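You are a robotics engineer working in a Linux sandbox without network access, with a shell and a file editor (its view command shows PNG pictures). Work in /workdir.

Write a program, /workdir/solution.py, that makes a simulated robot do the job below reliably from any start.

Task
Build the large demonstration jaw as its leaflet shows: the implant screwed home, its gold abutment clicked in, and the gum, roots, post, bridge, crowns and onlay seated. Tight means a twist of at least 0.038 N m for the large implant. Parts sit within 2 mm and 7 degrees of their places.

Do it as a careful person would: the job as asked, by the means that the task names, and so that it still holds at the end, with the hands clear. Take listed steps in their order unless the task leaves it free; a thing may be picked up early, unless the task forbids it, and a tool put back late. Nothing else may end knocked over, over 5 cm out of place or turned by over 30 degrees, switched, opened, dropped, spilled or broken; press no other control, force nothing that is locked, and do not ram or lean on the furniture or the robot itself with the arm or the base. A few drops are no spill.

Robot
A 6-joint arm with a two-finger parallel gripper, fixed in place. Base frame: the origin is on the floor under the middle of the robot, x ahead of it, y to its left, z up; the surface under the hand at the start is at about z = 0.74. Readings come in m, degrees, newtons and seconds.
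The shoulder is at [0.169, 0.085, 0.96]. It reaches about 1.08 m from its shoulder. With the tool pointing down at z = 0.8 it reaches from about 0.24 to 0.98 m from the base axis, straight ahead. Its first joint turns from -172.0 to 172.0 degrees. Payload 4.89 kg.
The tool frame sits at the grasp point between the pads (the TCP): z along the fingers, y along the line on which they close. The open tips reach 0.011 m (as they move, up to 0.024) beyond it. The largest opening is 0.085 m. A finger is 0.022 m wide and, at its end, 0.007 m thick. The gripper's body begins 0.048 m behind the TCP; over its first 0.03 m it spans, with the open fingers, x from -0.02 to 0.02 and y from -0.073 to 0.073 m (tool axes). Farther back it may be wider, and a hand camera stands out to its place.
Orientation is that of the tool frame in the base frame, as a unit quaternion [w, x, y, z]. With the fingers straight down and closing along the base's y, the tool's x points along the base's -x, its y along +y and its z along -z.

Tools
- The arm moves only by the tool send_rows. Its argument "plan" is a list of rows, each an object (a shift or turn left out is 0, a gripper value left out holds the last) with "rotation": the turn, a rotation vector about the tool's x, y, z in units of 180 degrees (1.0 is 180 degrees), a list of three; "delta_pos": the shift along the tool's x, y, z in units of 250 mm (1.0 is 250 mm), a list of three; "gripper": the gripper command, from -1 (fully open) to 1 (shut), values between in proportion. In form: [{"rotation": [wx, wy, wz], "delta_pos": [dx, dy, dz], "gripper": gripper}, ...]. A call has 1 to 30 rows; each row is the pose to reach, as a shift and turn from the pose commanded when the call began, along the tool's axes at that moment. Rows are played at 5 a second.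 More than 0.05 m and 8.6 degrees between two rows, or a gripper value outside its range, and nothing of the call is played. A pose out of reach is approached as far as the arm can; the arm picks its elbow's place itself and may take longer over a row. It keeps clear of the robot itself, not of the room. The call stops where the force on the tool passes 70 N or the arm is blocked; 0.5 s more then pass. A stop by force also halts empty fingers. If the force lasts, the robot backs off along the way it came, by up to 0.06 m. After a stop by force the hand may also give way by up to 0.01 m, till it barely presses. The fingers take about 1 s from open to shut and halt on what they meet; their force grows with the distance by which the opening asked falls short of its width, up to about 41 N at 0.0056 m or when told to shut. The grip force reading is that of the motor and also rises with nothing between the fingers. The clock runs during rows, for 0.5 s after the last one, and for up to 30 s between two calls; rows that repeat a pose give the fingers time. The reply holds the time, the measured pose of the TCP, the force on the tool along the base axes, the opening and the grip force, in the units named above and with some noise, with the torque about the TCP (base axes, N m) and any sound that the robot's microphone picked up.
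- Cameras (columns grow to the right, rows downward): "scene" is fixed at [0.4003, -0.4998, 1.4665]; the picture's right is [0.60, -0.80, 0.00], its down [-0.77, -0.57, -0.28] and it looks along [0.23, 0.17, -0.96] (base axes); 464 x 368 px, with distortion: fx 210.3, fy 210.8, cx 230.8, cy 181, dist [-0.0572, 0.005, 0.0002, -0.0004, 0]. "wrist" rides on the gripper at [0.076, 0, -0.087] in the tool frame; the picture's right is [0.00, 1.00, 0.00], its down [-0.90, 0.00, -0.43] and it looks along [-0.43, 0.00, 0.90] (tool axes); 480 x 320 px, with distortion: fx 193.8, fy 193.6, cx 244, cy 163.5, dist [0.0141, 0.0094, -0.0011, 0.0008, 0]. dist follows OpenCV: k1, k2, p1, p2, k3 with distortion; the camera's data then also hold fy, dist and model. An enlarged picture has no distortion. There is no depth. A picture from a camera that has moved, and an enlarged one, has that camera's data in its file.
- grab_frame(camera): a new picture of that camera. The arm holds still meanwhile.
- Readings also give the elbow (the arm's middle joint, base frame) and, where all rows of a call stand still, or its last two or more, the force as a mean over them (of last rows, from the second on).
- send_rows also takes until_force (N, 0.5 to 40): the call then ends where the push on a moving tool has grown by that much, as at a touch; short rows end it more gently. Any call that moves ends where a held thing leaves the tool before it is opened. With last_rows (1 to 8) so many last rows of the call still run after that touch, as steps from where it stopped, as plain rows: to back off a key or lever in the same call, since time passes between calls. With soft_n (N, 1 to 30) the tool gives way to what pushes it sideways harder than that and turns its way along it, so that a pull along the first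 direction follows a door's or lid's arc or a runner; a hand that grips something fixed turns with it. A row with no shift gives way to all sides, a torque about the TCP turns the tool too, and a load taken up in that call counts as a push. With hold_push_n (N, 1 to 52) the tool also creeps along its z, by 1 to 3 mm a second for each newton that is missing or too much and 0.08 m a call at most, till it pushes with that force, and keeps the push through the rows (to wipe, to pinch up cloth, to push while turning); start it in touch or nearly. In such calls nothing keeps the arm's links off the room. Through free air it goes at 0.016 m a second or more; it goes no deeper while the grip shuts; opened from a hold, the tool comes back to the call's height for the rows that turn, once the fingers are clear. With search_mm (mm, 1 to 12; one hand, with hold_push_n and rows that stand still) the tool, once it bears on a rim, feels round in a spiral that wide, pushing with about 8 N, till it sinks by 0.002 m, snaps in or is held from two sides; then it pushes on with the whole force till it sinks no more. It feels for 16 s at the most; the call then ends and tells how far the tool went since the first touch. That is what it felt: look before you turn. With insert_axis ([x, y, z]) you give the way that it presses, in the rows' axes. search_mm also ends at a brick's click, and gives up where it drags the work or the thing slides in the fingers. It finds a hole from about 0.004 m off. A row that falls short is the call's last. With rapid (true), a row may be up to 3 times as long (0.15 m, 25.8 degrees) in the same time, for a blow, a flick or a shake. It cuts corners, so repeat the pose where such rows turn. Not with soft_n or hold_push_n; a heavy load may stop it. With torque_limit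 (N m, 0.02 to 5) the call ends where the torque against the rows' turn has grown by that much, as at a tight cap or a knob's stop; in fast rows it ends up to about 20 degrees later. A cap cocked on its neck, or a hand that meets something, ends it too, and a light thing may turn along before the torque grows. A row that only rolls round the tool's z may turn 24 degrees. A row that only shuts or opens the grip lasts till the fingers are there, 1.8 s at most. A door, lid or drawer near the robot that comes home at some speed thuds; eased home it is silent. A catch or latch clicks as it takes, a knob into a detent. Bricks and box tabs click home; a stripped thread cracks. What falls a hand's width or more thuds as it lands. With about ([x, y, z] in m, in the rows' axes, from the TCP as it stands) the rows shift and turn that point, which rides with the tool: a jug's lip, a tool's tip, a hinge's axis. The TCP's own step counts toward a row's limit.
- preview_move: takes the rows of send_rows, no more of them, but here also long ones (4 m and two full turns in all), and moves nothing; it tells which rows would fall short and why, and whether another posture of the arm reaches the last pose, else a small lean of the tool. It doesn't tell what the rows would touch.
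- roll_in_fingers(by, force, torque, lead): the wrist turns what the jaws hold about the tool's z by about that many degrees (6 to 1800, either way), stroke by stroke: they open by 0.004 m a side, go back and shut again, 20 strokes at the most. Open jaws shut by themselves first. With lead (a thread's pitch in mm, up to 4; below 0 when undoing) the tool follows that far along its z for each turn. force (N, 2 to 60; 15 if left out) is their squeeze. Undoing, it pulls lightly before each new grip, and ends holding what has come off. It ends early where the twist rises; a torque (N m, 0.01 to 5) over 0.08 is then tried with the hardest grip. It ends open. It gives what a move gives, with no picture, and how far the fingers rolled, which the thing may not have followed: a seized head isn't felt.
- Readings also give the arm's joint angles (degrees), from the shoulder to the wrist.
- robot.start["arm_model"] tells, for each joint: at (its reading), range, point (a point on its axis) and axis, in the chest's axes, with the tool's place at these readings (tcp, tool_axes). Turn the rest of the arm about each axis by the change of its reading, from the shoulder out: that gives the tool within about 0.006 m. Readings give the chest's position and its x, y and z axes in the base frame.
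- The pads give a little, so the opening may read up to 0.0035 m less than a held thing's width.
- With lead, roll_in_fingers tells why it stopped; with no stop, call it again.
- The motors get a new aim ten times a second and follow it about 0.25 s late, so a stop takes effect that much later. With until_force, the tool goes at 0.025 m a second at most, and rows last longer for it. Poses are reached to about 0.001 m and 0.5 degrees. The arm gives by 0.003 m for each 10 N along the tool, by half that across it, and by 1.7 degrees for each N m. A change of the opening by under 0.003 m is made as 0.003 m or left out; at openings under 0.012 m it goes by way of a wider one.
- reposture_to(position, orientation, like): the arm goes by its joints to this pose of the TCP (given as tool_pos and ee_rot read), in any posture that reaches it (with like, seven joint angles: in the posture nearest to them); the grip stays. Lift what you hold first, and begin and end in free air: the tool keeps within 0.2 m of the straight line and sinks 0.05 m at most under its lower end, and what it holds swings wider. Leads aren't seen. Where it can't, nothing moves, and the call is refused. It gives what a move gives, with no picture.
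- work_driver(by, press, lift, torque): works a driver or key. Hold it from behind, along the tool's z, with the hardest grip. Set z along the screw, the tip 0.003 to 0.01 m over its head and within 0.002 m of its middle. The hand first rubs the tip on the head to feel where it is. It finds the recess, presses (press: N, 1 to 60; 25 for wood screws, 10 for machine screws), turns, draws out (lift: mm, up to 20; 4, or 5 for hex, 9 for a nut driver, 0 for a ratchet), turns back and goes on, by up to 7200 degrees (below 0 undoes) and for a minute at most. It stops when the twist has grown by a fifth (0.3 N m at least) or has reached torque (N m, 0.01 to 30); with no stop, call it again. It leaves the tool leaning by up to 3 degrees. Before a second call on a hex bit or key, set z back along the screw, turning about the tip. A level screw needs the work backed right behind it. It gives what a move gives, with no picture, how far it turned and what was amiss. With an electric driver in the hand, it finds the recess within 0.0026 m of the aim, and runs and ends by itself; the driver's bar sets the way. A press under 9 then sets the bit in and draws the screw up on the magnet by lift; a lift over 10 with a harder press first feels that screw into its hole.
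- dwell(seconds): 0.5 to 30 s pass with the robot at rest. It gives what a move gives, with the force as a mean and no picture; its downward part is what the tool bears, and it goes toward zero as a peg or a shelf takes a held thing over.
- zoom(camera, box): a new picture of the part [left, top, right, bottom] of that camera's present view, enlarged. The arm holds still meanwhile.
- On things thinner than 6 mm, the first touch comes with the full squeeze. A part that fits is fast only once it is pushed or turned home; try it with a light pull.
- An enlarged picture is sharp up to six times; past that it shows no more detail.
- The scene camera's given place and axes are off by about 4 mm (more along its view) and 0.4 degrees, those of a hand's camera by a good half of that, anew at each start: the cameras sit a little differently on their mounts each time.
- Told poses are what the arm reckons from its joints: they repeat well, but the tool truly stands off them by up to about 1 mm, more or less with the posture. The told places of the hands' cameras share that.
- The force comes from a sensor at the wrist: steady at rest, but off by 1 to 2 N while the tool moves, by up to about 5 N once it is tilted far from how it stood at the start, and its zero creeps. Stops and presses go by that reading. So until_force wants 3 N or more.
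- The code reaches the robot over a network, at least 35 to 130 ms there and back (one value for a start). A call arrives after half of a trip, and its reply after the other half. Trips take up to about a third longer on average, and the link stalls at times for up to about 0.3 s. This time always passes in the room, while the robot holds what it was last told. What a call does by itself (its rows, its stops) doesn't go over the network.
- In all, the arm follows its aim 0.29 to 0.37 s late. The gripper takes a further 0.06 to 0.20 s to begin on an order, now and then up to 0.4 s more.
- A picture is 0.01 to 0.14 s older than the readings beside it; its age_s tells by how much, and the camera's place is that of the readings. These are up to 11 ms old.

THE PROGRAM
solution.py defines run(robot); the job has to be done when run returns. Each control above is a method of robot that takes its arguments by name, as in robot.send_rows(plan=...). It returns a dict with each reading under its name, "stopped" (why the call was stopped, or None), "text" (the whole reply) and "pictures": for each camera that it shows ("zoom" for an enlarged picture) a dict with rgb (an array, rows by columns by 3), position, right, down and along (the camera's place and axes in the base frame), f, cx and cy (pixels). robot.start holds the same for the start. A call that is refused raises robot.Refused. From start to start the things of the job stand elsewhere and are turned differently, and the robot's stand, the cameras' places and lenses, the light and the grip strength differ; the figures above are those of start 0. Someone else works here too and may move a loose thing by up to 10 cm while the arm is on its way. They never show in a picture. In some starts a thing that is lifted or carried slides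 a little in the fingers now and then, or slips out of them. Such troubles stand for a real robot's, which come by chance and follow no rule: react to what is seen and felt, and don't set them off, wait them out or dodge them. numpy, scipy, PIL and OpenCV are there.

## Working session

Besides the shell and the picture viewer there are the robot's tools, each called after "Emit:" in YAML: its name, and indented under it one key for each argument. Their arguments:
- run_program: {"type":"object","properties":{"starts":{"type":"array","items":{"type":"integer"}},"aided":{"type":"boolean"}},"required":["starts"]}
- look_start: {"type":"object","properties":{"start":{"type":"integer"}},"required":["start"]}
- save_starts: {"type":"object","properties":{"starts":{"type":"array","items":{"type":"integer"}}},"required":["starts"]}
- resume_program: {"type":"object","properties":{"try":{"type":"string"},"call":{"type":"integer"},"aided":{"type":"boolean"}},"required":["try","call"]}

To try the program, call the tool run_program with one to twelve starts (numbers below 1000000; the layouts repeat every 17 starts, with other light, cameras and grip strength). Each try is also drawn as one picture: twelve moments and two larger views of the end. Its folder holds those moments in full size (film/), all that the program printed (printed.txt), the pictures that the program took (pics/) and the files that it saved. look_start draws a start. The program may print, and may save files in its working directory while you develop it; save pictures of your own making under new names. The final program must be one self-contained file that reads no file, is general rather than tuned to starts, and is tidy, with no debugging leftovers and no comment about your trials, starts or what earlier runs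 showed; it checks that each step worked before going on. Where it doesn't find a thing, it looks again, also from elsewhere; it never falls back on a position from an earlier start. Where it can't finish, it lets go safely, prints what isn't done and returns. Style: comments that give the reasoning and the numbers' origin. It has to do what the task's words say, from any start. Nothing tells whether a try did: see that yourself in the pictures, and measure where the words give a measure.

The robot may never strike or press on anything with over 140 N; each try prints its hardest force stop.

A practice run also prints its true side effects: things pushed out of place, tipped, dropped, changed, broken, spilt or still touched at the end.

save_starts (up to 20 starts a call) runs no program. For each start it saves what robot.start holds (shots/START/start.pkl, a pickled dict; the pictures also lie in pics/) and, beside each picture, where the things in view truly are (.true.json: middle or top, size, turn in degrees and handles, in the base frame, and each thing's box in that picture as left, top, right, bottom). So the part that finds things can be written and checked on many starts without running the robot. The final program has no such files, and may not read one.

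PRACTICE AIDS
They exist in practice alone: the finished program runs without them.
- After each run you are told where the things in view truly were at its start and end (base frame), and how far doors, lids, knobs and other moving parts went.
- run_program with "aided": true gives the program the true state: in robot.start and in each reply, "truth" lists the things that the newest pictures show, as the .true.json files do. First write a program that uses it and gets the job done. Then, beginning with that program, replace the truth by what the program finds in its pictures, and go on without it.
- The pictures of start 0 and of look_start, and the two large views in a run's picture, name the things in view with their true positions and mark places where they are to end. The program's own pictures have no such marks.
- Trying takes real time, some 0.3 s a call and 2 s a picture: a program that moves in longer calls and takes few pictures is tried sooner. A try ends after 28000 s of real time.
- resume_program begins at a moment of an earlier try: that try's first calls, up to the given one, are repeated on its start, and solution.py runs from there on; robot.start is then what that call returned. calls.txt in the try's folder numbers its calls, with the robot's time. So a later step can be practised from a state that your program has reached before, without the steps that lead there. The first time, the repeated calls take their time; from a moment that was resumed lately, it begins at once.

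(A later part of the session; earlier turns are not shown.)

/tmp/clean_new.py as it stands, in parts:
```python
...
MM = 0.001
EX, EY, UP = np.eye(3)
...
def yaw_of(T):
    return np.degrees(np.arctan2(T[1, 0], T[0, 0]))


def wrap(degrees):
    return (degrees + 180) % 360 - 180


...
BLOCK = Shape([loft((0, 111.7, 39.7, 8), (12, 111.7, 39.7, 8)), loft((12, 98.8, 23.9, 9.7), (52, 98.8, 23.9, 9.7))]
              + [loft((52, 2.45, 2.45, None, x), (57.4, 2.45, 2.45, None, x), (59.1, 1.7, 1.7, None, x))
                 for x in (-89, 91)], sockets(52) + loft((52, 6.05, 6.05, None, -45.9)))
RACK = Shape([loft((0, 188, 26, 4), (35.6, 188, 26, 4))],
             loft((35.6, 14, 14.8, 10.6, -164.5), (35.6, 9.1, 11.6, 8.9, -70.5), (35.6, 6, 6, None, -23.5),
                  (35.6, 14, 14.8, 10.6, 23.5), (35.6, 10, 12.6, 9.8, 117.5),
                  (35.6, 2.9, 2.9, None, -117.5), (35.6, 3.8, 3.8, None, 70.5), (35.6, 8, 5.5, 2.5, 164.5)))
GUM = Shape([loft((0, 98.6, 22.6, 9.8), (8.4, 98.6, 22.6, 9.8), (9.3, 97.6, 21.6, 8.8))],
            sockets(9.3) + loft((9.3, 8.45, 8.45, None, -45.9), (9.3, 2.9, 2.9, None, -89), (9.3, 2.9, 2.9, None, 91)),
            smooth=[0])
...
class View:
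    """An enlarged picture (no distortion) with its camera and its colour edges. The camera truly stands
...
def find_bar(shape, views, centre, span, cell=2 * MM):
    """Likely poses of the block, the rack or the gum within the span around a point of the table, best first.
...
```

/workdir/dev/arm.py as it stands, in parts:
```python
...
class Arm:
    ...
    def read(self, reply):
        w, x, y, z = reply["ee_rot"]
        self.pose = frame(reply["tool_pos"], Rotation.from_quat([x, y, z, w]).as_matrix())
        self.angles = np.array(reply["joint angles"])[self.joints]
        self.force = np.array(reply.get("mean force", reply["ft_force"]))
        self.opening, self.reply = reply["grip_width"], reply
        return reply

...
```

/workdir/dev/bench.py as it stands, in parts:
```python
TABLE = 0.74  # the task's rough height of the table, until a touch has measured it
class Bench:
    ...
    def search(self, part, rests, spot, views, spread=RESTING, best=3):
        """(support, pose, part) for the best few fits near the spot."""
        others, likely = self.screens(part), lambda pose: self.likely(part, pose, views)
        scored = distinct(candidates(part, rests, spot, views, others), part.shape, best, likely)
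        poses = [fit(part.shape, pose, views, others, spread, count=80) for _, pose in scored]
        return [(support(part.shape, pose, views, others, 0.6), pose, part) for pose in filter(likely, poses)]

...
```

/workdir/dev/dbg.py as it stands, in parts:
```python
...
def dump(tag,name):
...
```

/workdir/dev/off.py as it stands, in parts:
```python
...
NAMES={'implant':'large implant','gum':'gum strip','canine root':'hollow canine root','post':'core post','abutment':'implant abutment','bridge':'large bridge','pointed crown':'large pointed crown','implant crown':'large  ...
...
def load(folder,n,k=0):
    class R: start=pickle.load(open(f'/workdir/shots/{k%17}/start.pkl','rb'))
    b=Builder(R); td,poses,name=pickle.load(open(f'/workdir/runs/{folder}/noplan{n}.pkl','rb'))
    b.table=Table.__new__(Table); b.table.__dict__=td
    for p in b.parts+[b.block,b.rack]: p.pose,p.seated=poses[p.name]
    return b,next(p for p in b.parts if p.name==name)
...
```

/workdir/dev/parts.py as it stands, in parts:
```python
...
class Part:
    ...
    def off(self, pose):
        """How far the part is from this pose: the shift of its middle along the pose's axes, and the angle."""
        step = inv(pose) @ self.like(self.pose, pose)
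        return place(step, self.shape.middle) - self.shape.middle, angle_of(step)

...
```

View /workdir/m1.png

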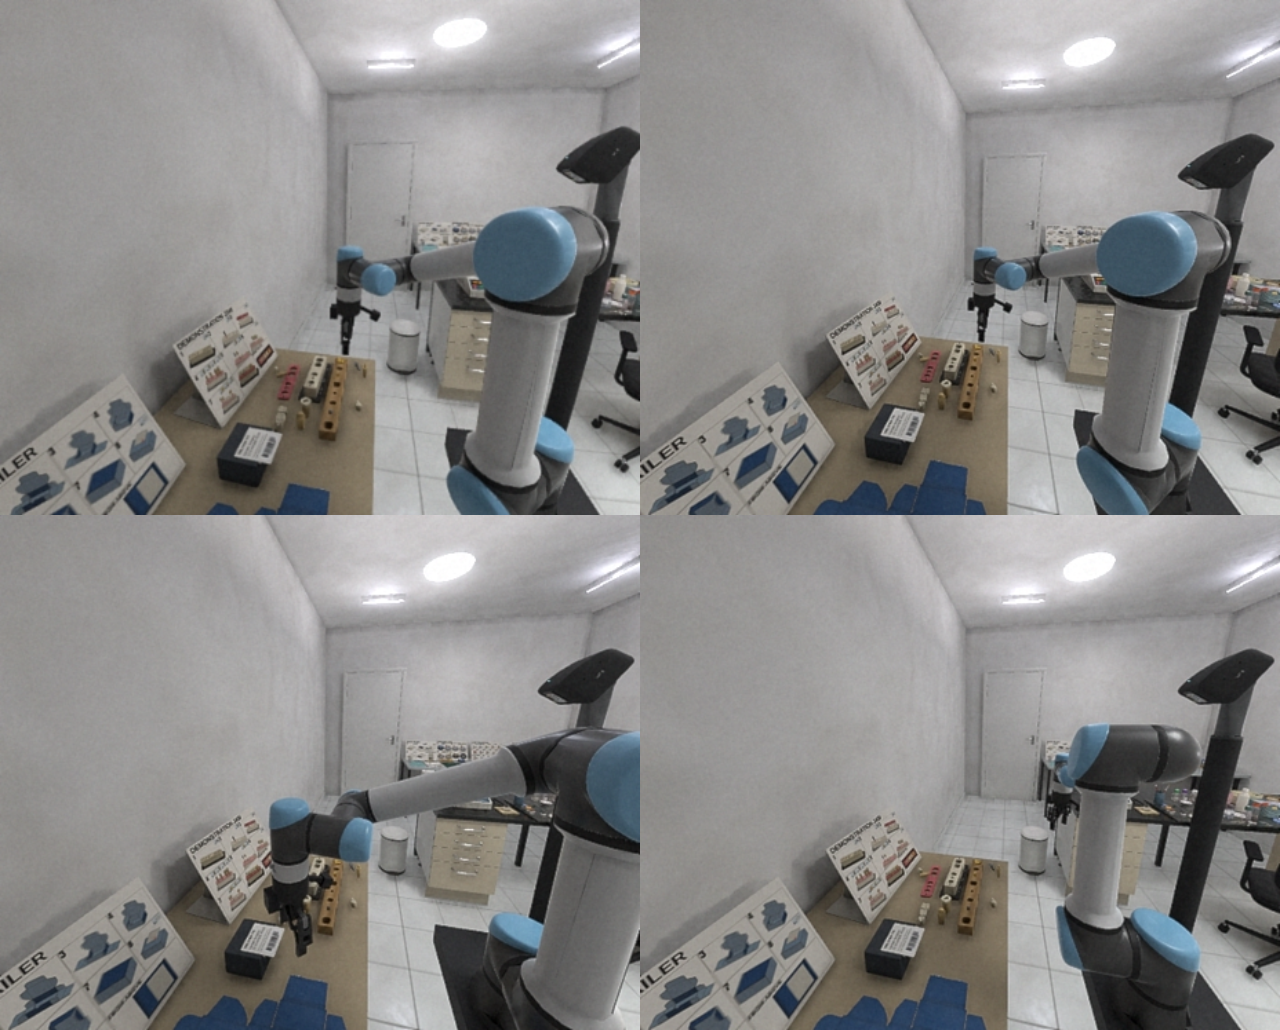

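```bash
cd /workdir; python - <<'E'
import glob,json,re,numpy as np
S={}
for f in glob.glob('runs/*/pics/000_scene.json')+glob.glob('shots/*/pics/000_scene.json'):
    k=int(re.search(r'(?:start|shots/)(\d+)',f).group(1)); S[k]=json.load(open(f))
for l in range(17):
    print(l,' | '.join('%d %s %s'%(k,np.round(S[k]['position'],1).tolist(),np.round(S[k]['along'],1).tolist()) for k in sorted(S) if k%17==l).replace(', ',','))
E
ls shots | tr '\n' ' '; ls shots/3 shots/3/pics; df -h /workdir | tail -1
```

```text
0 0 [0.4,-0.5,1.5] [0.2,0.2,-1.0] | 17 [0.1,-0.5,1.3] [0.7,0.3,-0.7] | 34 [0.4,-0.5,1.5] [-0.1,0.2,-1.0] | 68 [0.1,-0.7,1.3] [0.8,-0.1,-0.6] | 85 [0.2,-0.6,1.5] [-0.1,0.3,-1.0]
1 1 [0.4,-0.5,1.3] [0.6,0.3,-0.8] | 18 [0.2,-0.6,1.5] [0.1,0.6,-0.8] | 35 [0.4,-0.6,1.3] [0.0,0.6,-0.8] | 69 [0.2,-0.6,1.3] [0.7,0.4,-0.6] | 86 [0.2,-0.6,1.5] [0.7,0.2,-0.7]
2 2 [0.1,0.5,1.5] [0.6,-0.1,-0.8] | 19 [0.1,0.6,1.3] [0.6,-0.1,-0.8] | 36 [0.2,0.6,1.5] [0.1,-0.0,-1.0] | 53 [0.2,0.5,1.5] [0.3,0.1,-1.0] | 70 [0.1,0.5,1.5] [0.4,-0.0,-0.9] | 87 [0.1,0.5,1.3] [0.6,0.2,-0.7]
3 3 [0.1,-0.5,1.5] [0.6,-0.2,-0.7] | 20 [0.2,-0.6,1.5] [0.5,0.2,-0.8] | 37 [0.2,-0.6,1.5] [0.3,0.3,-0.9] | 54 [0.1,-0.5,1.3] [0.7,0.1,-0.7] | 71 [0.2,-0.5,1.5] [0.1,0.1,-1.0] | 88 [0.1,-0.5,1.3] [0.6,0.3,-0.8]
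4 4 [0.4,-0.5,1.5] [0.2,0.3,-0.9] | 21 [0.1,-0.5,1.5] [0.6,0.5,-0.7] | 38 [0.2,-0.5,1.5] [0.4,0.3,-0.9] | 55 [0.2,-0.5,1.5] [0.6,0.1,-0.8] | 72 [0.2,-0.6,1.5] [0.7,0.1,-0.7] | 89 [0.2,-0.5,1.3] [0.6,0.2,-0.8]
5 5 [0.4,-0.5,1.5] [-0.0,0.3,-1.0] | 22 [0.2,-0.5,1.5] [0.6,0.3,-0.8] | 39 [0.4,-0.6,1.5] [-0.2,0.3,-0.9] | 56 [0.2,-0.5,1.5] [0.6,0.2,-0.8] | 73 [0.2,-0.6,1.3] [0.5,0.5,-0.7] | 90 [0.2,-0.5,1.5] [0.2,0.3,-0.9]
6 6 [0.2,-0.6,1.3] [0.8,0.3,-0.6] | 23 [0.4,-0.6,1.5] [0.3,0.3,-0.9] | 40 [0.4,-0.5,1.5] [0.5,0.0,-0.8] | 57 [0.2,-0.5,1.5] [0.6,0.2,-0.8] | 74 [0.4,-0.5,1.3] [0.2,0.4,-0.9] | 91 [0.2,-0.6,1.3] [0.7,0.3,-0.6]
7 7 [0.4,-0.6,1.5] [-0.3,0.3,-0.9] | 24 [0.1,-0.5,1.3] [0.7,0.4,-0.6] | 41 [0.4,-0.6,1.5] [-0.2,0.1,-1.0] | 58 [0.1,-0.6,1.3] [0.7,0.3,-0.6] | 75 [0.4,-0.6,1.3] [0.0,0.5,-0.9] | 92 [0.4,-0.6,1.3] [-0.1,0.3,-0.9]
8 8 [0.4,-0.6,1.5] [-0.1,0.4,-0.9] | 25 [0.4,-0.6,1.5] [0.5,0.3,-0.8] | 59 [0.2,-0.5,1.5] [0.6,0.4,-0.7] | 76 [0.2,-0.6,1.5] [0.6,0.2,-0.7] | 93 [0.2,-0.6,1.3] [0.7,0.4,-0.6]
9 9 [0.4,0.5,1.3] [0.0,-0.8,-0.6] | 26 [0.2,-0.6,1.3] [0.5,0.6,-0.6] | 43 [0.4,-0.6,1.5] [0.2,0.5,-0.8] | 77 [0.2,-0.5,1.5] [0.3,0.2,-0.9] | 94 [0.1,-0.5,1.3] [0.9,0.2,-0.5]
10 10 [0.2,-0.6,1.3] [0.4,0.6,-0.7] | 27 [0.4,-0.6,1.5] [0.0,0.6,-0.8] | 61 [0.2,-0.5,1.3] [0.7,0.3,-0.7] | 78 [0.2,-0.5,1.3] [0.6,0.4,-0.7] | 95 [0.2,-0.5,1.3] [0.5,0.3,-0.8]
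11 11 [0.4,-0.5,1.5] [0.5,0.2,-0.9] | 28 [0.4,0.5,1.5] [0.3,-0.8,-0.5] | 45 [0.1,-0.6,1.5] [0.2,0.6,-0.8] | 62 [0.4,-0.5,1.5] [0.0,0.3,-1.0] | 79 [0.4,-0.5,1.3] [0.2,0.4,-0.9] | 96 [0.4,0.5,1.5] [0.2,-1.0,-0.2]
12 12 [0.2,-0.5,1.5] [0.5,0.3,-0.8] | 29 [0.1,-0.5,1.3] [0.7,0.1,-0.7] | 46 [0.4,-0.6,1.3] [0.0,0.4,-0.9] | 63 [0.2,-0.6,1.5] [0.1,0.4,-0.9] | 80 [0.1,-0.5,1.5] [0.7,-0.0,-0.7] | 97 [0.1,-0.6,1.5] [0.6,0.3,-0.7]
13 13 [0.4,-0.6,1.5] [-0.2,0.3,-0.9] | 30 [0.4,-0.5,1.5] [0.2,-0.2,-1.0] | 81 [0.4,-0.6,1.5] [-0.3,0.4,-0.9]
14 14 [0.4,-0.5,1.3] [0.3,0.3,-0.9] | 31 [0.4,0.5,1.5] [0.5,-0.6,-0.7] | 82 [0.2,-0.5,1.5] [0.3,0.5,-0.8]
15 15 [0.4,-0.5,1.5] [0.3,0.2,-0.9] | 32 [0.2,-0.5,1.5] [0.6,-0.2,-0.8] | 49 [0.4,-0.6,1.5] [0.1,0.0,-1.0] | 66 [0.2,-0.5,1.5] [0.6,0.1,-0.8] | 83 [0.1,-0.5,1.5] [0.6,0.3,-0.7] | 100 [0.1,-0.6,1.5] [0.2,0.4,-0.9]
16 16 [0.2,-0.5,1.5] [0.5,0.1,-0.8] | 33 [0.2,-0.6,1.3] [0.2,0.2,-1.0] | 67 [0.2,-0.6,1.5] [0.4,0.3,-0.9] | 84 [0.4,-0.5,1.5] [0.2,0.2,-1.0]
0 1 10 11 12 13 14 15 16 2 3 4 5 6 7 8 9 shots/3:
pics
start.pkl

shots/3/pics:
000_scene.json
000_scene.png
000_scene.true.json
000_wrist.json
000_wrist.png
000_wrist.true.json
/dev/vda        252G  9.3G   72G  12% /
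```

Emit:
save_starts:
  starts: [96,1000,1001,1002,1003,1004,1005,1006,1007,1008,1009,1010,1011,1012,1013,1014,1015,1016,1017,1018]

```text
shots/96: start.pkl, pics/000_scene.true.json, pics/000_wrist.true.json
shots/1000: start.pkl, pics/000_scene.true.json, pics/000_wrist.true.json
shots/1001: start.pkl, pics/000_scene.true.json, pics/000_wrist.true.json
shots/1002: start.pkl, pics/000_scene.true.json, pics/000_wrist.true.json
shots/1003: start.pkl, pics/000_scene.true.json, pics/000_wrist.true.json
shots/1004: start.pkl, pics/000_scene.true.json, pics/000_wrist.true.json
shots/1005: start.pkl, pics/000_scene.true.json, pics/000_wrist.true.json
shots/1006: start.pkl, pics/000_scene.true.json, pics/000_wrist.true.json
shots/1007: start.pkl, pics/000_scene.true.json, pics/000_wrist.true.json
shots/1008: start.pkl, pics/000_scene.true.json, pics/000_wrist.true.json
shots/1009: start.pkl, pics/000_scene.true.json, pics/000_wrist.true.json
shots/1010: start.pkl, pics/000_scene.true.json, pics/000_wrist.true.json
shots/1011: start.pkl, pics/000_scene.true.json, pics/000_wrist.true.json
shots/1012: start.pkl, pics/000_scene.true.json, pics/000_wrist.true.json
shots/1013: start.pkl, pics/000_scene.true.json, pics/000_wrist.true.json
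shots/1014: start.pkl, pics/000_scene.true.json, pics/000_wrist.true.json
shots/1015: start.pkl, pics/000_scene.true.json, pics/000_wrist.true.json
shots/1016: start.pkl, pics/000_scene.true.json, pics/000_wrist.true.json
shots/1017: start.pkl, pics/000_scene.true.json, pics/000_wrist.true.json
shots/1018: start.pkl, pics/000_scene.true.json, pics/000_wrist.true.json
```

Emit:
save_starts:
  starts: [1019,1020,1021,1022,1023,1024,1025,1026,1027,1028,1029,1030,1031,1032,1033,1034,1035,1036,1037,1038]

```text
shots/1019: start.pkl, pics/000_scene.true.json, pics/000_wrist.true.json
shots/1020: start.pkl, pics/000_scene.true.json, pics/000_wrist.true.json
shots/1021: start.pkl, pics/000_scene.true.json, pics/000_wrist.true.json
shots/1022: start.pkl, pics/000_scene.true.json, pics/000_wrist.true.json
shots/1023: start.pkl, pics/000_scene.true.json, pics/000_wrist.true.json
shots/1024: start.pkl, pics/000_scene.true.json, pics/000_wrist.true.json
shots/1025: start.pkl, pics/000_scene.true.json, pics/000_wrist.true.json
shots/1026: start.pkl, pics/000_scene.true.json, pics/000_wrist.true.json
shots/1027: start.pkl, pics/000_scene.true.json, pics/000_wrist.true.json
shots/1028: start.pkl, pics/000_scene.true.json, pics/000_wrist.true.json
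shots/1029: start.pkl, pics/000_scene.true.json, pics/000_wrist.true.json
shots/1030: start.pkl, pics/000_scene.true.json, pics/000_wrist.true.json
shots/1031: start.pkl, pics/000_scene.true.json, pics/000_wrist.true.json
shots/1032: start.pkl, pics/000_scene.true.json, pics/000_wrist.true.json
shots/1033: start.pkl, pics/000_scene.true.json, pics/000_wrist.true.json
shots/1034: start.pkl, pics/000_scene.true.json, pics/000_wrist.true.json
shots/1035: start.pkl, pics/000_scene.true.json, pics/000_wrist.true.json
shots/1036: start.pkl, pics/000_scene.true.json, pics/000_wrist.true.json
shots/1037: start.pkl, pics/000_scene.true.json, pics/000_wrist.true.json
shots/1038: start.pkl, pics/000_scene.true.json, pics/000_wrist.true.json
```

Emit:
save_starts:
  starts: [1039,1040,1041,1042,1043,1044,1045,1046,1047,1048,1049,1050,1051,1052,1053,1054,1055,1056,1057,1058]

```text
shots/1039: start.pkl, pics/000_scene.true.json, pics/000_wrist.true.json
shots/1040: start.pkl, pics/000_scene.true.json, pics/000_wrist.true.json
shots/1041: start.pkl, pics/000_scene.true.json, pics/000_wrist.true.json
shots/1042: start.pkl, pics/000_scene.true.json, pics/000_wrist.true.json
shots/1043: start.pkl, pics/000_scene.true.json, pics/000_wrist.true.json
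shots/1044: start.pkl, pics/000_scene.true.json, pics/000_wrist.true.json
shots/1045: start.pkl, pics/000_scene.true.json, pics/000_wrist.true.json
shots/1046: start.pkl, pics/000_scene.true.json, pics/000_wrist.true.json
shots/1047: start.pkl, pics/000_scene.true.json, pics/000_wrist.true.json
shots/1048: start.pkl, pics/000_scene.true.json, pics/000_wrist.true.json
shots/1049: start.pkl, pics/000_scene.true.json, pics/000_wrist.true.json
shots/1050: start.pkl, pics/000_scene.true.json, pics/000_wrist.true.json
shots/1051: start.pkl, pics/000_scene.true.json, pics/000_wrist.true.json
shots/1052: start.pkl, pics/000_scene.true.json, pics/000_wrist.true.json
shots/1053: start.pkl, pics/000_scene.true.json, pics/000_wrist.true.json
shots/1054: start.pkl, pics/000_scene.true.json, pics/000_wrist.true.json
shots/1055: start.pkl, pics/000_scene.true.json, pics/000_wrist.true.json
shots/1056: start.pkl, pics/000_scene.true.json, pics/000_wrist.true.json
shots/1057: start.pkl, pics/000_scene.true.json, pics/000_wrist.true.json
shots/1058: start.pkl, pics/000_scene.true.json, pics/000_wrist.true.json
```

Emit:
save_starts:
  starts: [1063,1065,1068,1080,1082,1085,1097,1099,1102,1114,1116,1119,1131,1133,1136,1148,1150,1153,1167,1184]

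```text
shots/1063: start.pkl, pics/000_scene.true.json, pics/000_wrist.true.json
shots/1065: start.pkl, pics/000_scene.true.json, pics/000_wrist.true.json
shots/1068: start.pkl, pics/000_scene.true.json, pics/000_wrist.true.json
shots/1080: start.pkl, pics/000_scene.true.json, pics/000_wrist.true.json
shots/1082: start.pkl, pics/000_scene.true.json, pics/000_wrist.true.json
shots/1085: start.pkl, pics/000_scene.true.json, pics/000_wrist.true.json
shots/1097: start.pkl, pics/000_scene.true.json, pics/000_wrist.true.json
shots/1099: start.pkl, pics/000_scene.true.json, pics/000_wrist.true.json
shots/1102: start.pkl, pics/000_scene.true.json, pics/000_wrist.true.json
shots/1114: start.pkl, pics/000_scene.true.json, pics/000_wrist.true.json
shots/1116: start.pkl, pics/000_scene.true.json, pics/000_wrist.true.json
shots/1119: start.pkl, pics/000_scene.true.json, pics/000_wrist.true.json
shots/1131: start.pkl, pics/000_scene.true.json, pics/000_wrist.true.json
shots/1133: start.pkl, pics/000_scene.true.json, pics/000_wrist.true.json
shots/1136: start.pkl, pics/000_scene.true.json, pics/000_wrist.true.json
shots/1148: start.pkl, pics/000_scene.true.json, pics/000_wrist.true.json
shots/1150: start.pkl, pics/000_scene.true.json, pics/000_wrist.true.json
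shots/1153: start.pkl, pics/000_scene.true.json, pics/000_wrist.true.json
shots/1167: start.pkl, pics/000_scene.true.json, pics/000_wrist.true.json
shots/1184: start.pkl, pics/000_scene.true.json, pics/000_wrist.true.json
```

```bash
cd /workdir; python - <<'E'
import glob,json,re,numpy as np,pickle
rows=[]
for f in glob.glob('shots/*/start.pkl'):
    k=int(f.split('/')[1]); s=pickle.load(open(f,'rb')); c=s['pictures']['scene']
    T=json.load(open(f'shots/{k}/pics/000_scene.true.json')); T=T if isinstance(T,list) else T.get('things',T)
    b=[t for t in T if t['name']=='demonstration jaw block']
    Tw=json.load(open(f'shots/{k}/pics/000_wrist.true.json')); Tw=Tw if isinstance(Tw,list) else Tw.get('things',Tw)
    bw=[t for t in Tw if t['name']=='demonstration jaw block']
    p=np.array(b[0]['centre']) if b else None
    rows.append((k,k%17,np.round(c['position'],1).tolist(),round(float(c['along'][2]),2),p is not None and round(float(np.linalg.norm(p-c['position'])),2),b and b[0].get('box'),bool(bw),np.round(s['tool_pos'],2).tolist(),p is not None and np.round(p[:2],2).tolist()))
for r in sorted(rows,key=lambda r:-(r[4] or 9))[:22]: print(*r)
print(len(rows),sum(r[6] for r in rows))
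print(sorted({(r[1],tuple(r[8])) for r in rows if r[8]}))
print(sorted({(r[1],tuple(r[7])) for r in rows})[:40])
E
```

```text
1119 14 [0.2, 0.5, 1.5] -0.74 1.17 [171, 124, 200, 160] True [0.42, -0.37, 1.01] [0.56, -0.38]
96 11 [0.4, 0.5, 1.5] -0.23 1.17 [216, 254, 240, 288] True [0.47, -0.28, 1.0] [0.6, -0.42]
1167 11 [0.4, 0.5, 1.5] -0.5 1.17 [214, 194, 241, 231] True [0.64, 0.01, 1.06] [0.6, -0.42]
1014 11 [0.4, 0.5, 1.5] -0.27 1.17 [287, 256, 317, 294] True [0.29, -0.41, 1.04] [0.6, -0.42]
1042 5 [0.4, 0.5, 1.5] -0.39 1.16 [185, 221, 208, 253] True [0.34, -0.47, 1.03] [0.59, -0.41]
1012 9 [0.2, 0.5, 1.3] -0.57 1.13 [283, 141, 324, 177] True [0.39, -0.26, 1.04] [0.67, -0.39]
1116 11 [0.4, 0.5, 1.3] -0.23 1.08 [137, 243, 167, 283] True [0.31, -0.48, 1.01] [0.6, -0.42]
1046 9 [0.4, 0.5, 1.3] -0.44 1.07 [266, 188, 294, 220] True [0.53, -0.32, 1.03] [0.67, -0.39]
9 9 [0.4, 0.5, 1.3] -0.58 1.07 [157, 146, 183, 185] True [0.45, -0.44, 1.0] [0.67, -0.39]
1080 9 [0.4, 0.5, 1.3] -0.54 1.07 [247, 158, 275, 192] True [0.15, -0.56, 1.04] [0.67, -0.39]
1148 9 [0.1, -0.6, 1.5] -0.86 0.97 [151, 124, 207, 145] True [0.51, -0.34, 1.03] [0.67, -0.39]
1045 8 [0.1, -0.6, 1.5] -0.81 0.96 [250, 143, 303, 177] True [0.09, -0.43, 1.07] [0.69, -0.5]
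1031 11 [0.1, -0.6, 1.5] -0.79 0.92 [213, 155, 267, 190] True [0.46, -0.03, 1.01] [0.6, -0.42]
1068 14 [0.1, -0.6, 1.5] -0.67 0.9 [249, 199, 301, 244] True [0.39, -0.18, 1.05] [0.56, -0.38]
1131 9 [0.2, -0.6, 1.5] -0.74 0.87 [216, 189, 279, 232] True [0.45, -0.15, 1.01] [0.67, -0.39]
1029 9 [0.1, -0.6, 1.3] -0.59 0.86 [203, 181, 262, 211] True [0.55, 0.11, 1.0] [0.67, -0.39]
1114 9 [0.1, -0.6, 1.3] -0.51 0.86 [142, 211, 209, 236] True [0.4, -0.39, 1.06] [0.67, -0.39]
1004 1 [0.2, -0.6, 1.5] -0.59 0.85 [217, 231, 272, 276] True [0.56, -0.16, 1.0] [0.62, -0.38]
1003 0 [0.1, -0.6, 1.5] -0.67 0.84 [240, 228, 311, 276] True [0.3, -0.33, 1.03] [0.52, -0.6]
1053 16 [0.2, -0.5, 1.5] -0.75 0.84 [224, 200, 282, 228] True [0.62, -0.12, 1.08] [0.68, -0.48]
16 16 [0.2, -0.5, 1.5] -0.84 0.84 [215, 165, 275, 194] True [0.57, -0.13, 1.03] [0.68, -0.48]
3 3 [0.1, -0.5, 1.5] -0.73 0.83 [164, 213, 224, 248] True [0.43, -0.2, 1.09] [0.49, -0.52]
97 97
[(0, (0.52, -0.6)), (1, (0.62, -0.38)), (2, (0.33, 0.68)), (3, (0.49, -0.52)), (4, (0.6, -0.45)), (5, (0.59, -0.41)), (6, (0.63, -0.48)), (7, (0.58, -0.44)), (8, (0.69, -0.5)), (9, (0.67, -0.39)), (10, (0.61, -0.46)), (11, (0.6, -0.42)), (12, (0.52, -0.55)), (13, (0.54, -0.47)), (14, (0.56, -0.38)), (15, (0.58, -0.51)), (16, (0.68, -0.48))]
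[(0, (-0.05, -0.56, 1.01)), (0, (0.3, -0.47, 1.1)), (0, (0.3, -0.33, 1.03)), (0, (0.39, -0.2, 1.03)), (0, (0.42, -0.17, 1.01)), (1, (0.25, -0.38, 1.04)), (1, (0.37, -0.26, 1.07)), (1, (0.54, -0.28, 1.1)), (1, (0.56, -0.16, 1.0)), (1, (0.56, 0.06, 1.08)), (2, (-0.07, 0.46, 1.04)), (2, (-0.05, 0.48, 1.04)), (2, (0.34, 0.27, 1.04)), (2, (0.51, 0.2, 1.05)), (2, (0.53, 0.19, 1.1)), (3, (0.1, -0.45, 1.01)), (3, (0.37, -0.34, 1.06)), (3, (0.43, -0.2, 1.09)), (3, (0.45, -0.38, 1.0)), (3, (0.5, -0.2, 1.07)), (4, (0.17, -0.41, 1.07)), (4, (0.32, -0.39, 1.01)), (4, (0.45, -0.23, 1.01)), (4, (0.57, -0.11, 1.06)), (4, (0.6, -0.12, 1.09)), (5, (0.27, -0.4, 1.09)), (5, (0.34, -0.47, 1.03)), (5, (0.44, -0.13, 1.02)), (5, (0.45, -0.19, 1.08)), (6, (0.2, -0.42, 1.06)), (6, (0.33, -0.3, 1.01)), (6, (0.49, -0.37, 1.0)), (6, (0.52, -0.02, 1.0)), (7, (0.06, -0.52, 1.05)), (7, (0.21, -0.4, 1.06)), (7, (0.53, -0.3, 1.01)), (7, (0.56, -0.09, 1.0)), (8, (0.09, -0.43, 1.07)), (8, (0.14, -0.54, 1.01)), (8, (0.31, -0.45, 1.05))]
```

```bash
cd /workdir/dev; export OMP_NUM_THREADS=1 OPENBLAS_NUM_THREADS=1; cat > t_guess.py <<'E'
exec(open('/workdir/dev/off.py').read())
import glob,json
cv2.setNumThreads(1)
def flat(c):
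    K=np.array([[c['f'],0,c['cx']],[0,c.get('fy',c['f']),c['cy']],[0,0,1]]); f=c['f']*(0.885 if c['dist'][0]<-.03 else 1)
    N=np.array([[f,0,c['cx']],[0,f,c['cy']],[0,0,1]])
    return View({**c,'f':f,'rgb':cv2.undistort(np.ascontiguousarray(c['rgb']),K,np.array(c['dist'],float),None,N)})
if __name__=='__main__':
  out={}
  for f in sorted(glob.glob('/workdir/shots/*/start.pkl'))[int(sys.argv[1])::2]:
    k=int(f.split('/')[3]); s=pickle.load(open(f,'rb')); t0=time.time()
    T=json.load(open(f'/workdir/shots/{k}/pics/000_scene.true.json')); T=T if isinstance(T,list) else T.get('things',T)
    b=next(t for t in T if t['name']==NAMES['block'])
    out[k]=(b,{cam:[find_bar(shape,[flat(s['pictures'][cam])],UP*TABLE,0.95,3*MM) for shape in (BLOCK,RACK,GUM)] for cam in ('scene','wrist')},time.time()-t0)
  pickle.dump(out,open(f'/tmp/guess{sys.argv[1]}.pkl','wb'))
E
time (python t_guess.py 0 & python t_guess.py 1; wait)
```

```text
Still running in the background as job /tmp/bash_jobs.1000/31cfd07e805e (pid 20397).
```

```bash
ls -la /tmp/guess*.pkl; ps aux | grep t_guess | head; cat /tmp/bash_jobs.1000/31cfd07e805e/std*
```

```text
-rw-r--r-- 1 agent agent 220479 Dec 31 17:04 /tmp/guess0.pkl
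-rw-r--r-- 1 agent agent 215983 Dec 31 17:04 /tmp/guess1.pkl
agent    20732  0.0  0.0   4320  2696 ?        S    17:08   0:00 grep t_guess

real	21m47.469s
user	42m7.154s
sys	0m3.516s
```

```bash
cd /workdir/dev; cat > t_guess2.py <<'E'
exec(open('/workdir/dev/off.py').read())
G={**pickle.load(open('/tmp/guess0.pkl','rb')),**pickle.load(open('/tmp/guess1.pkl','rb'))}
print('time',np.mean([g[2] for g in G.values()]))
def near(found,pose,d): return max([s for s,T in found if np.linalg.norm((T-pose)[:3,3])<d],default=0)
def ok(b,pose): return np.linalg.norm(pose[:2,3]-b['centre'][:2])<.04 and abs(wrap(2*(yaw_of(pose)-b['yaw'])))<24
def rank(b,scored):
    tried=[]
    for s,pose in sorted(scored,key=first,reverse=True):
        if np.linalg.norm(pose[:2,3])<.95 and all(np.linalg.norm(pose[:3,3]-p)>.2 for p in tried):
            if ok(b,pose): return len(tried)
            if np.linalg.norm(pose[:2,3]-b['centre'][:2])<.15: return 10+len(tried)
            tried.append(pose[:3,3])
    return 99
def single(F): return [(s+near(F[1],T,.25)+near(F[2],T,.25),T) for s,T in F[0]]
V={'scene':lambda R:single(R['scene']),'wrist':lambda R:single(R['wrist']),'max':lambda R:single(R['scene'])+single(R['wrist']),
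   'sum':lambda R:[(sum(near(F[0],T,.04)+near(F[1],T,.25)+near(F[2],T,.25) for F in R.values()),T) for F in R.values() for s,T in F[0]],
   'sum2':lambda R:[(s+sum(near(F[0],T,.04)+near(F[1],T,.25)+near(F[2],T,.25) for F in R.values()),T) for F in R.values() for s,T in F[0]]}
for name,f in V.items():
    r={k:rank(b,f(R)) for k,(b,R,_) in G.items()}
    print(name,sum(v==0 for v in r.values()),{k:v for k,v in r.items() if v})
for k in (96,1119,1167,1014,1042,1012,1116,1046,9,1080):
    b,R,_=G[k]; print(k,{c:[('%.2f'%s)+'*'*ok(b,T) for s,T in F[0]] for c,F in R.items()})
E
python t_guess2.py
```

```text
time 26.75848487971984
scene 87 {1015: 10, 1019: 10, 1021: 10, 96: 99, 1008: 10, 1012: 10, 1020: 10, 1080: 10, 1116: 10, 9: 10}
wrist 45 {0: 99, 1001: 10, 1003: 99, 1005: 10, 1009: 10, 1011: 11, 1013: 10, 1015: 10, 1019: 99, 1021: 10, 1029: 10, 1031: 99, 1035: 10, 1037: 99, 1039: 10, 1045: 99, 1047: 10, 1057: 10, 1063: 10, 1068: 10, 1097: 10, 11: 11, 1133: 11, 15: 99, 2: 99, 6: 10, 8: 99, 96: 10, 1002: 10, 1008: 10, 1010: 10, 1012: 10, 1018: 10, 1020: 99, 1022: 99, 1024: 99, 1026: 10, 1032: 10, 1038: 10, 1046: 10, 1048: 10, 1052: 99, 1054: 99, 1056: 10, 1080: 10, 1131: 99, 1167: 11, 12: 10, 14: 10, 16: 11, 7: 10, 9: 10}
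max 87 {1015: 10, 1019: 10, 1021: 10, 96: 10, 1008: 10, 1012: 10, 1020: 10, 1046: 10, 1080: 10, 9: 10}
sum 72 {0: 11, 1009: 11, 1011: 11, 1015: 10, 1019: 10, 1021: 10, 1031: 11, 1035: 10, 1037: 10, 1047: 10, 1068: 10, 11: 10, 2: 10, 96: 99, 1012: 10, 1020: 10, 1022: 10, 1024: 10, 1054: 10, 1080: 10, 1131: 10, 1167: 11, 14: 10, 7: 10, 9: 10}
sum2 74 {0: 11, 1009: 11, 1011: 11, 1015: 10, 1019: 10, 1021: 10, 1031: 11, 1037: 10, 1047: 10, 1068: 10, 11: 10, 2: 10, 96: 99, 1012: 10, 1020: 10, 1024: 10, 1054: 10, 1080: 10, 1131: 10, 1167: 11, 14: 10, 7: 10, 9: 10}Traceback (most recent call last):
  File "/workdir/dev/t_guess2.py", line 22, in <module>
    b,R,_=G[k]; print(k,{c:[('%.2f'%s)+'*'*ok(b,T) for s,T in F[0]] for c,F in R.items()})
                                       ~~~^~~~~~~~
TypeError: can't multiply sequence by non-int of type 'numpy.bool'
```

```bash
cd /workdir/dev; sed -i '$d' t_guess2.py; sed -i '$d' t_guess2.py; sed -i 's/^for name,f in V.items():/for name,f in []:/' t_guess2.py; cat >> t_guess2.py <<'E'
for k in (1015,1019,1021,96,1008,1012,1020,1080,1116,9,1046,1014,1042):
    b,R,_=G[k]; print(k,{c:['%.2f/%.2f(%d,%d)'%(F[0][i][0],s,np.linalg.norm(T[:2,3]-b['centre'][:2])*1000,wrap(2*(yaw_of(T)-b['yaw']))/2) for i,(s,T) in enumerate(single(F))] for c,F in R.items()})
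E
python t_guess2.py; cat table.py
```

```text
time 26.75848487971984
1015 {'scene': ['0.58/1.77(73,8)', '0.55/1.74(9,-1)', '0.52/1.71(70,5)', '0.49/1.68(74,6)'], 'wrist': ['0.61/2.10(73,8)', '0.60/2.09(76,12)', '0.58/2.06(3,-1)', '0.57/2.06(127,6)']}
1019 {'scene': ['0.70/2.08(72,9)', '0.65/2.03(5,-1)', '0.53/1.14(157,0)', '0.53/1.91(73,6)'], 'wrist': ['0.48/1.40(151,0)', '0.45/1.37(133,1)', '0.38/1.30(152,-4)', '0.36/1.28(139,5)']}
1021 {'scene': ['0.63/2.04(94,-5)', '0.60/2.01(4,1)', '0.56/1.97(119,-4)', '0.50/1.91(90,-8)'], 'wrist': ['0.52/1.69(119,-4)', '0.51/1.68(111,-5)', '0.42/1.59(121,-8)', '0.41/1.58(114,-9)']}
96 {'scene': ['0.55/1.78(190,0)', '0.54/1.77(105,2)', '0.54/1.77(6,0)', '0.45/1.67(104,7)'], 'wrist': ['0.55/1.79(97,2)', '0.53/1.77(148,0)', '0.53/1.77(182,0)', '0.48/1.72(97,4)']}
1008 {'scene': ['0.74/2.24(71,6)', '0.74/2.24(6,0)', '0.61/2.10(148,4)', '0.48/1.98(9,0)'], 'wrist': ['0.57/1.65(148,4)', '0.56/1.64(3,0)', '0.53/1.61(129,3)', '0.43/1.50(149,0)']}
1012 {'scene': ['0.60/1.82(117,-4)', '0.56/1.18(155,-6)', '0.53/1.76(115,-7)', '0.52/1.74(113,-2)'], 'wrist': ['0.56/1.94(70,-6)', '0.55/1.94(72,-4)', '0.53/1.92(70,-7)', '0.49/1.88(74,0)']}
1020 {'scene': ['0.75/2.33(67,3)', '0.73/2.31(10,0)', '0.58/2.15(153,1)', '0.54/2.12(67,5)'], 'wrist': ['0.28/0.28(366,65)', '0.27/0.27(363,64)', '0.26/0.26(363,62)', '0.26/0.80(732,1)']}
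1080 {'scene': ['0.54/1.75(128,-4)', '0.53/1.74(175,-6)', '0.52/1.73(9,0)', '0.51/1.71(126,-7)'], 'wrist': ['0.36/0.96(133,-4)', '0.33/0.92(151,-2)', '0.32/0.92(154,-6)', '0.32/0.91(130,0)']}
1116 {'scene': ['0.54/1.75(115,2)', '0.54/1.75(1,0)', '0.54/1.75(204,0)', '0.46/1.66(108,7)'], 'wrist': ['0.59/1.80(3,0)', '0.51/1.72(49,0)', '0.50/1.71(46,4)', '0.46/1.66(45,6)']}
9 {'scene': ['0.57/1.86(130,-4)', '0.55/1.84(175,-6)', '0.53/1.82(132,0)', '0.52/1.81(135,-2)'], 'wrist': ['0.53/1.98(69,-6)', '0.52/1.97(66,-2)', '0.51/1.96(70,-4)', '0.50/1.94(122,-7)']}
1046 {'scene': ['0.51/1.52(25,0)', '0.47/1.47(187,-6)', '0.44/1.44(153,-7)', '0.42/1.42(22,0)'], 'wrist': ['0.58/2.19(81,-6)', '0.56/2.18(126,-7)', '0.51/2.12(3,0)', '0.49/2.11(81,0)']}
1014 {'scene': ['0.62/1.79(1,0)', '0.54/1.71(195,0)', '0.48/1.65(109,6)', '0.47/1.64(1,-4)'], 'wrist': ['0.66/1.90(1,0)', '0.51/1.75(105,0)', '0.49/1.72(46,4)', '0.47/1.70(49,6)']}
1042 {'scene': ['0.48/1.43(15,0)', '0.46/1.41(160,4)', '0.44/1.39(100,6)', '0.42/1.37(99,8)'], 'wrist': ['0.62/1.94(4,0)', '0.51/1.82(50,4)', '0.46/1.78(41,6)', '0.38/1.70(50,-2)']}


class Table:
    """A height map of the table around the block. It holds what is no piece of the kit; those are drawn in from
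    their shapes when needed."""
    CELL, CELLS = 0.002, 620

    def __init__(self, views, block):
        """Where a camera sees the bare table, all along that ray is free. The table is known by its tint, the
        commonest around the block."""
        self.views, self.middle, self.level = views, block[:3, 3], block[2, 3]
        self.corner = block[:3, 3] - np.array([1, 1, 0]) * self.CELL * self.CELLS / 2
        middle = slice(self.CELLS // 2 - 100, self.CELLS // 2 + 100)
        tints = np.vstack([self.redraw(view, view.tint)[middle, middle].reshape(-1, 2) for view in views])
        tint = np.median(tints[tints.any(1)], 0)
        self.masks = [plain(view, tint) for view in views]
        self.bare = self.seen_free(0)
        self.card = sum(self.redraw(view, np.uint8(view.tint[..., 0] - tint[0] < -0.8)) for view in views) > 0

        # The top is the hull of the bare cells, and goes on behind the farthest ones. Around it is free air.
        seen, away = np.argwhere(self.bare)[:, ::-1], away_from_robot(block)[:2, 1]
        depth = (seen - self.CELLS / 2) @ away * self.CELL
        far = seen[depth >= min(0.15, depth.max())]
        top, behind = np.zeros((2, self.CELLS, self.CELLS), np.uint8)
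        cv2.fillConvexPoly(top, cv2.convexHull(seen), 1)
        cv2.fillConvexPoly(behind, cv2.convexHull(np.vstack([far, far + (away * self.CELLS).astype(int)])), 1)
        self.top = cv2.erode(top, disc(3)) > 0
        taken = (self.top | (cv2.erode(behind, disc(6)) > 0)) & ~self.bare
        self.heights = np.zeros(taken.shape, np.float32)
        for height in np.r_[0:0.1:0.005, 0.1:0.28:0.01]:
            taken &= ~self.seen_free(height)
            self.heights[taken] = height + 0.005
        # What wasn't seen free is no higher than the label feeder (75 mm), or than the leaflet, which leans back.
        self.heights = np.minimum(self.heights, np.maximum(0.08, 0.02 + 2.5 * self.distances(self.bare)))
        # The feeder's label juts out over bare table at that height. It shows by hiding the table from all sides.
        sure = cv2.erode(np.uint8(self.bare), disc(2))
        hiding = sum(self.redraw(view, cv2.warpPerspective(sure, self.to_pixels(view), tuple(view.size)), 0.075)
                     for view in views)
        jutting = np.uint8(self.bare & (hiding > 0) & ~self.seen_free(0.075))
        self.heights[cv2.dilate(cv2.erode(jutting, disc(4)), disc(6)) > 0] = 0.08

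    def cells(self, points):
        index = np.clip(np.round((points[..., :2] - self.corner[:2]) / self.CELL), 0, self.CELLS - 1).astype(int)
        return index[..., 1], index[..., 0]

    def to_pixels(self, view, height=0.0):
        """The homography from the cells, at this height, into the view."""
        K = np.array([[view.f, 0, view.centre[0]], [0, view.f, view.centre[1]], [0, 0, 1]])
        return K @ view.R.T @ np.c_[self.CELL * EX, self.CELL * EY, self.corner + height * UP - view.eye]

    def redraw(self, view, image, height=0.0):
        """What the view's image shows at this height over each cell."""
        return cv2.warpPerspective(image, self.to_pixels(view, height), (self.CELLS,) * 2,
                                   flags=cv2.INTER_NEAREST | cv2.WARP_INVERSE_MAP)

    def seen_free(self, height):
        return sum(self.redraw(view, mask, height) for view, mask in zip(self.views, self.masks)) > 0

    def distances(self, cells):
        """For each cell, how far the nearest of these is."""
        return cv2.distanceTransform(np.uint8(~cells), cv2.DIST_L2, 5) * self.CELL

    def drawn(self, bodies):
        heights = np.zeros_like(self.heights)
        for shape, pose in bodies:
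            points = place(pose, shape.cloud)
            np.maximum.at(heights, self.cells(points), points[:, 2] - self.level)
        return cv2.morphologyEx(heights, cv2.MORPH_CLOSE, disc(1))

    def floor(self, bodies, margin=0):
        """The level of all that stands on the table, these bodies too, widened by so many cells."""
        return self.level + cv2.dilate(np.maximum(self.heights, self.drawn(bodies)), disc(margin))

    def gap(self, floor, points):
        """How far these points could sink before one meets that floor."""
        return (points[:, 2] - floor[self.cells(points)]).min()

    def large(self, bodies):
        """The cells of other things that are over 60 mm wide, as no loose part is."""
        clear = (self.heights == 0) | (self.distances(self.drawn(bodies) > 0) < 0.012)
        return self.distances(self.distances(clear) > 0.03) < 0.036

    def forget(self, bodies):
        """Take these bodies, with the halo that their edges leave, out of the map."""
        self.heights[(self.distances(self.drawn(bodies) > 0) < 0.014) & ~self.large(bodies)] = 0

    def spots(self, bodies):
        """Where small things stand that aren't among these bodies, within 0.55 m of the block. Each view votes on what
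        is 12 mm over a cell. Steep views count most, since a crown's side can have just the table's colour."""
        odd, votes = 0, 1e-3
        for view, mask in zip(self.views, self.masks):
            rays = view.rays(np.dstack(np.meshgrid(*map(np.arange, view.size))))
            weight = np.float32((rays[..., 2] ** 2 / (rays ** 2).sum(-1)) ** 3)
            for shape, pose in bodies:
                hull = cv2.convexHull(view.project(place(pose, shape.points))[0].astype(np.int32))
                cv2.polylines(cv2.fillConvexPoly(weight, hull, 0), [hull], True, 0, 9)
            odd = odd + self.redraw(view, weight * (1 - cv2.morphologyEx(mask, cv2.MORPH_OPEN, disc(6))), 0.012)
            votes = votes + self.redraw(view, weight, 0.012)
        odd = (cv2.GaussianBlur(odd / votes, (0, 0), 1) > 0.62) & self.top & ~self.large(bodies)
        spots = [(np.linalg.norm(spot - self.middle), spot) for spot in self.peaks(self.distances(~odd), 0.005, 0.012)]
        return [spot for far, spot in sorted(spots, key=first)[:20] if far < 0.55]

    def peaks(self, size, least, gap):
        """The table's points where a map of distances peaks, the highest first, each outside the others' circles."""
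        size, points = size.copy(), []
        while size.max() > least:
            row, column = np.unravel_index(size.argmax(), size.shape)
            points.append(self.corner + self.CELL * np.array([column, row, 0]))
            cv2.circle(size, (int(column), int(row)), int((size.max() + gap) / self.CELL), 0, -1)
        return points


def plain(view, tint):
    """The pixels that show the table of this tint, as large patches without an edge, or the flat blue card on it."""
    yellow, green = cv2.split(view.tint - tint)
    like = (yellow > -0.07) & (yellow < 0.12) & (np.abs(green) < 0.05)
    smooth = cv2.GaussianBlur(view.tensor[..., 2], (0, 0), 1) < 4 ** 2
    card = cv2.dilate(cv2.erode(np.uint8(yellow < -0.8), disc(2)), disc(10))
    # Opening the mask shuts the gaps in faint outlines.
    mask = cv2.morphologyEx(np.uint8(like & smooth) | card, cv2.MORPH_OPEN, disc(3))
    _, labels, stats, _ = cv2.connectedComponentsWithStats(mask, connectivity=4)
    return mask * (stats[labels, cv2.CC_STAT_AREA] > 2000)


def disc(radius):
    steps = np.arange(-radius, radius + 1)
    return np.uint8(np.hypot(*np.meshgrid(steps, steps)) <= radius + 0.45)


def away_from_robot(block):
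    """The block's frame, turned round if need be so that its y points away from the robot."""
    return block if block[:2, 1] @ block[:2, 3] > 0 else block @ frame(R=rot(UP, 180))
```

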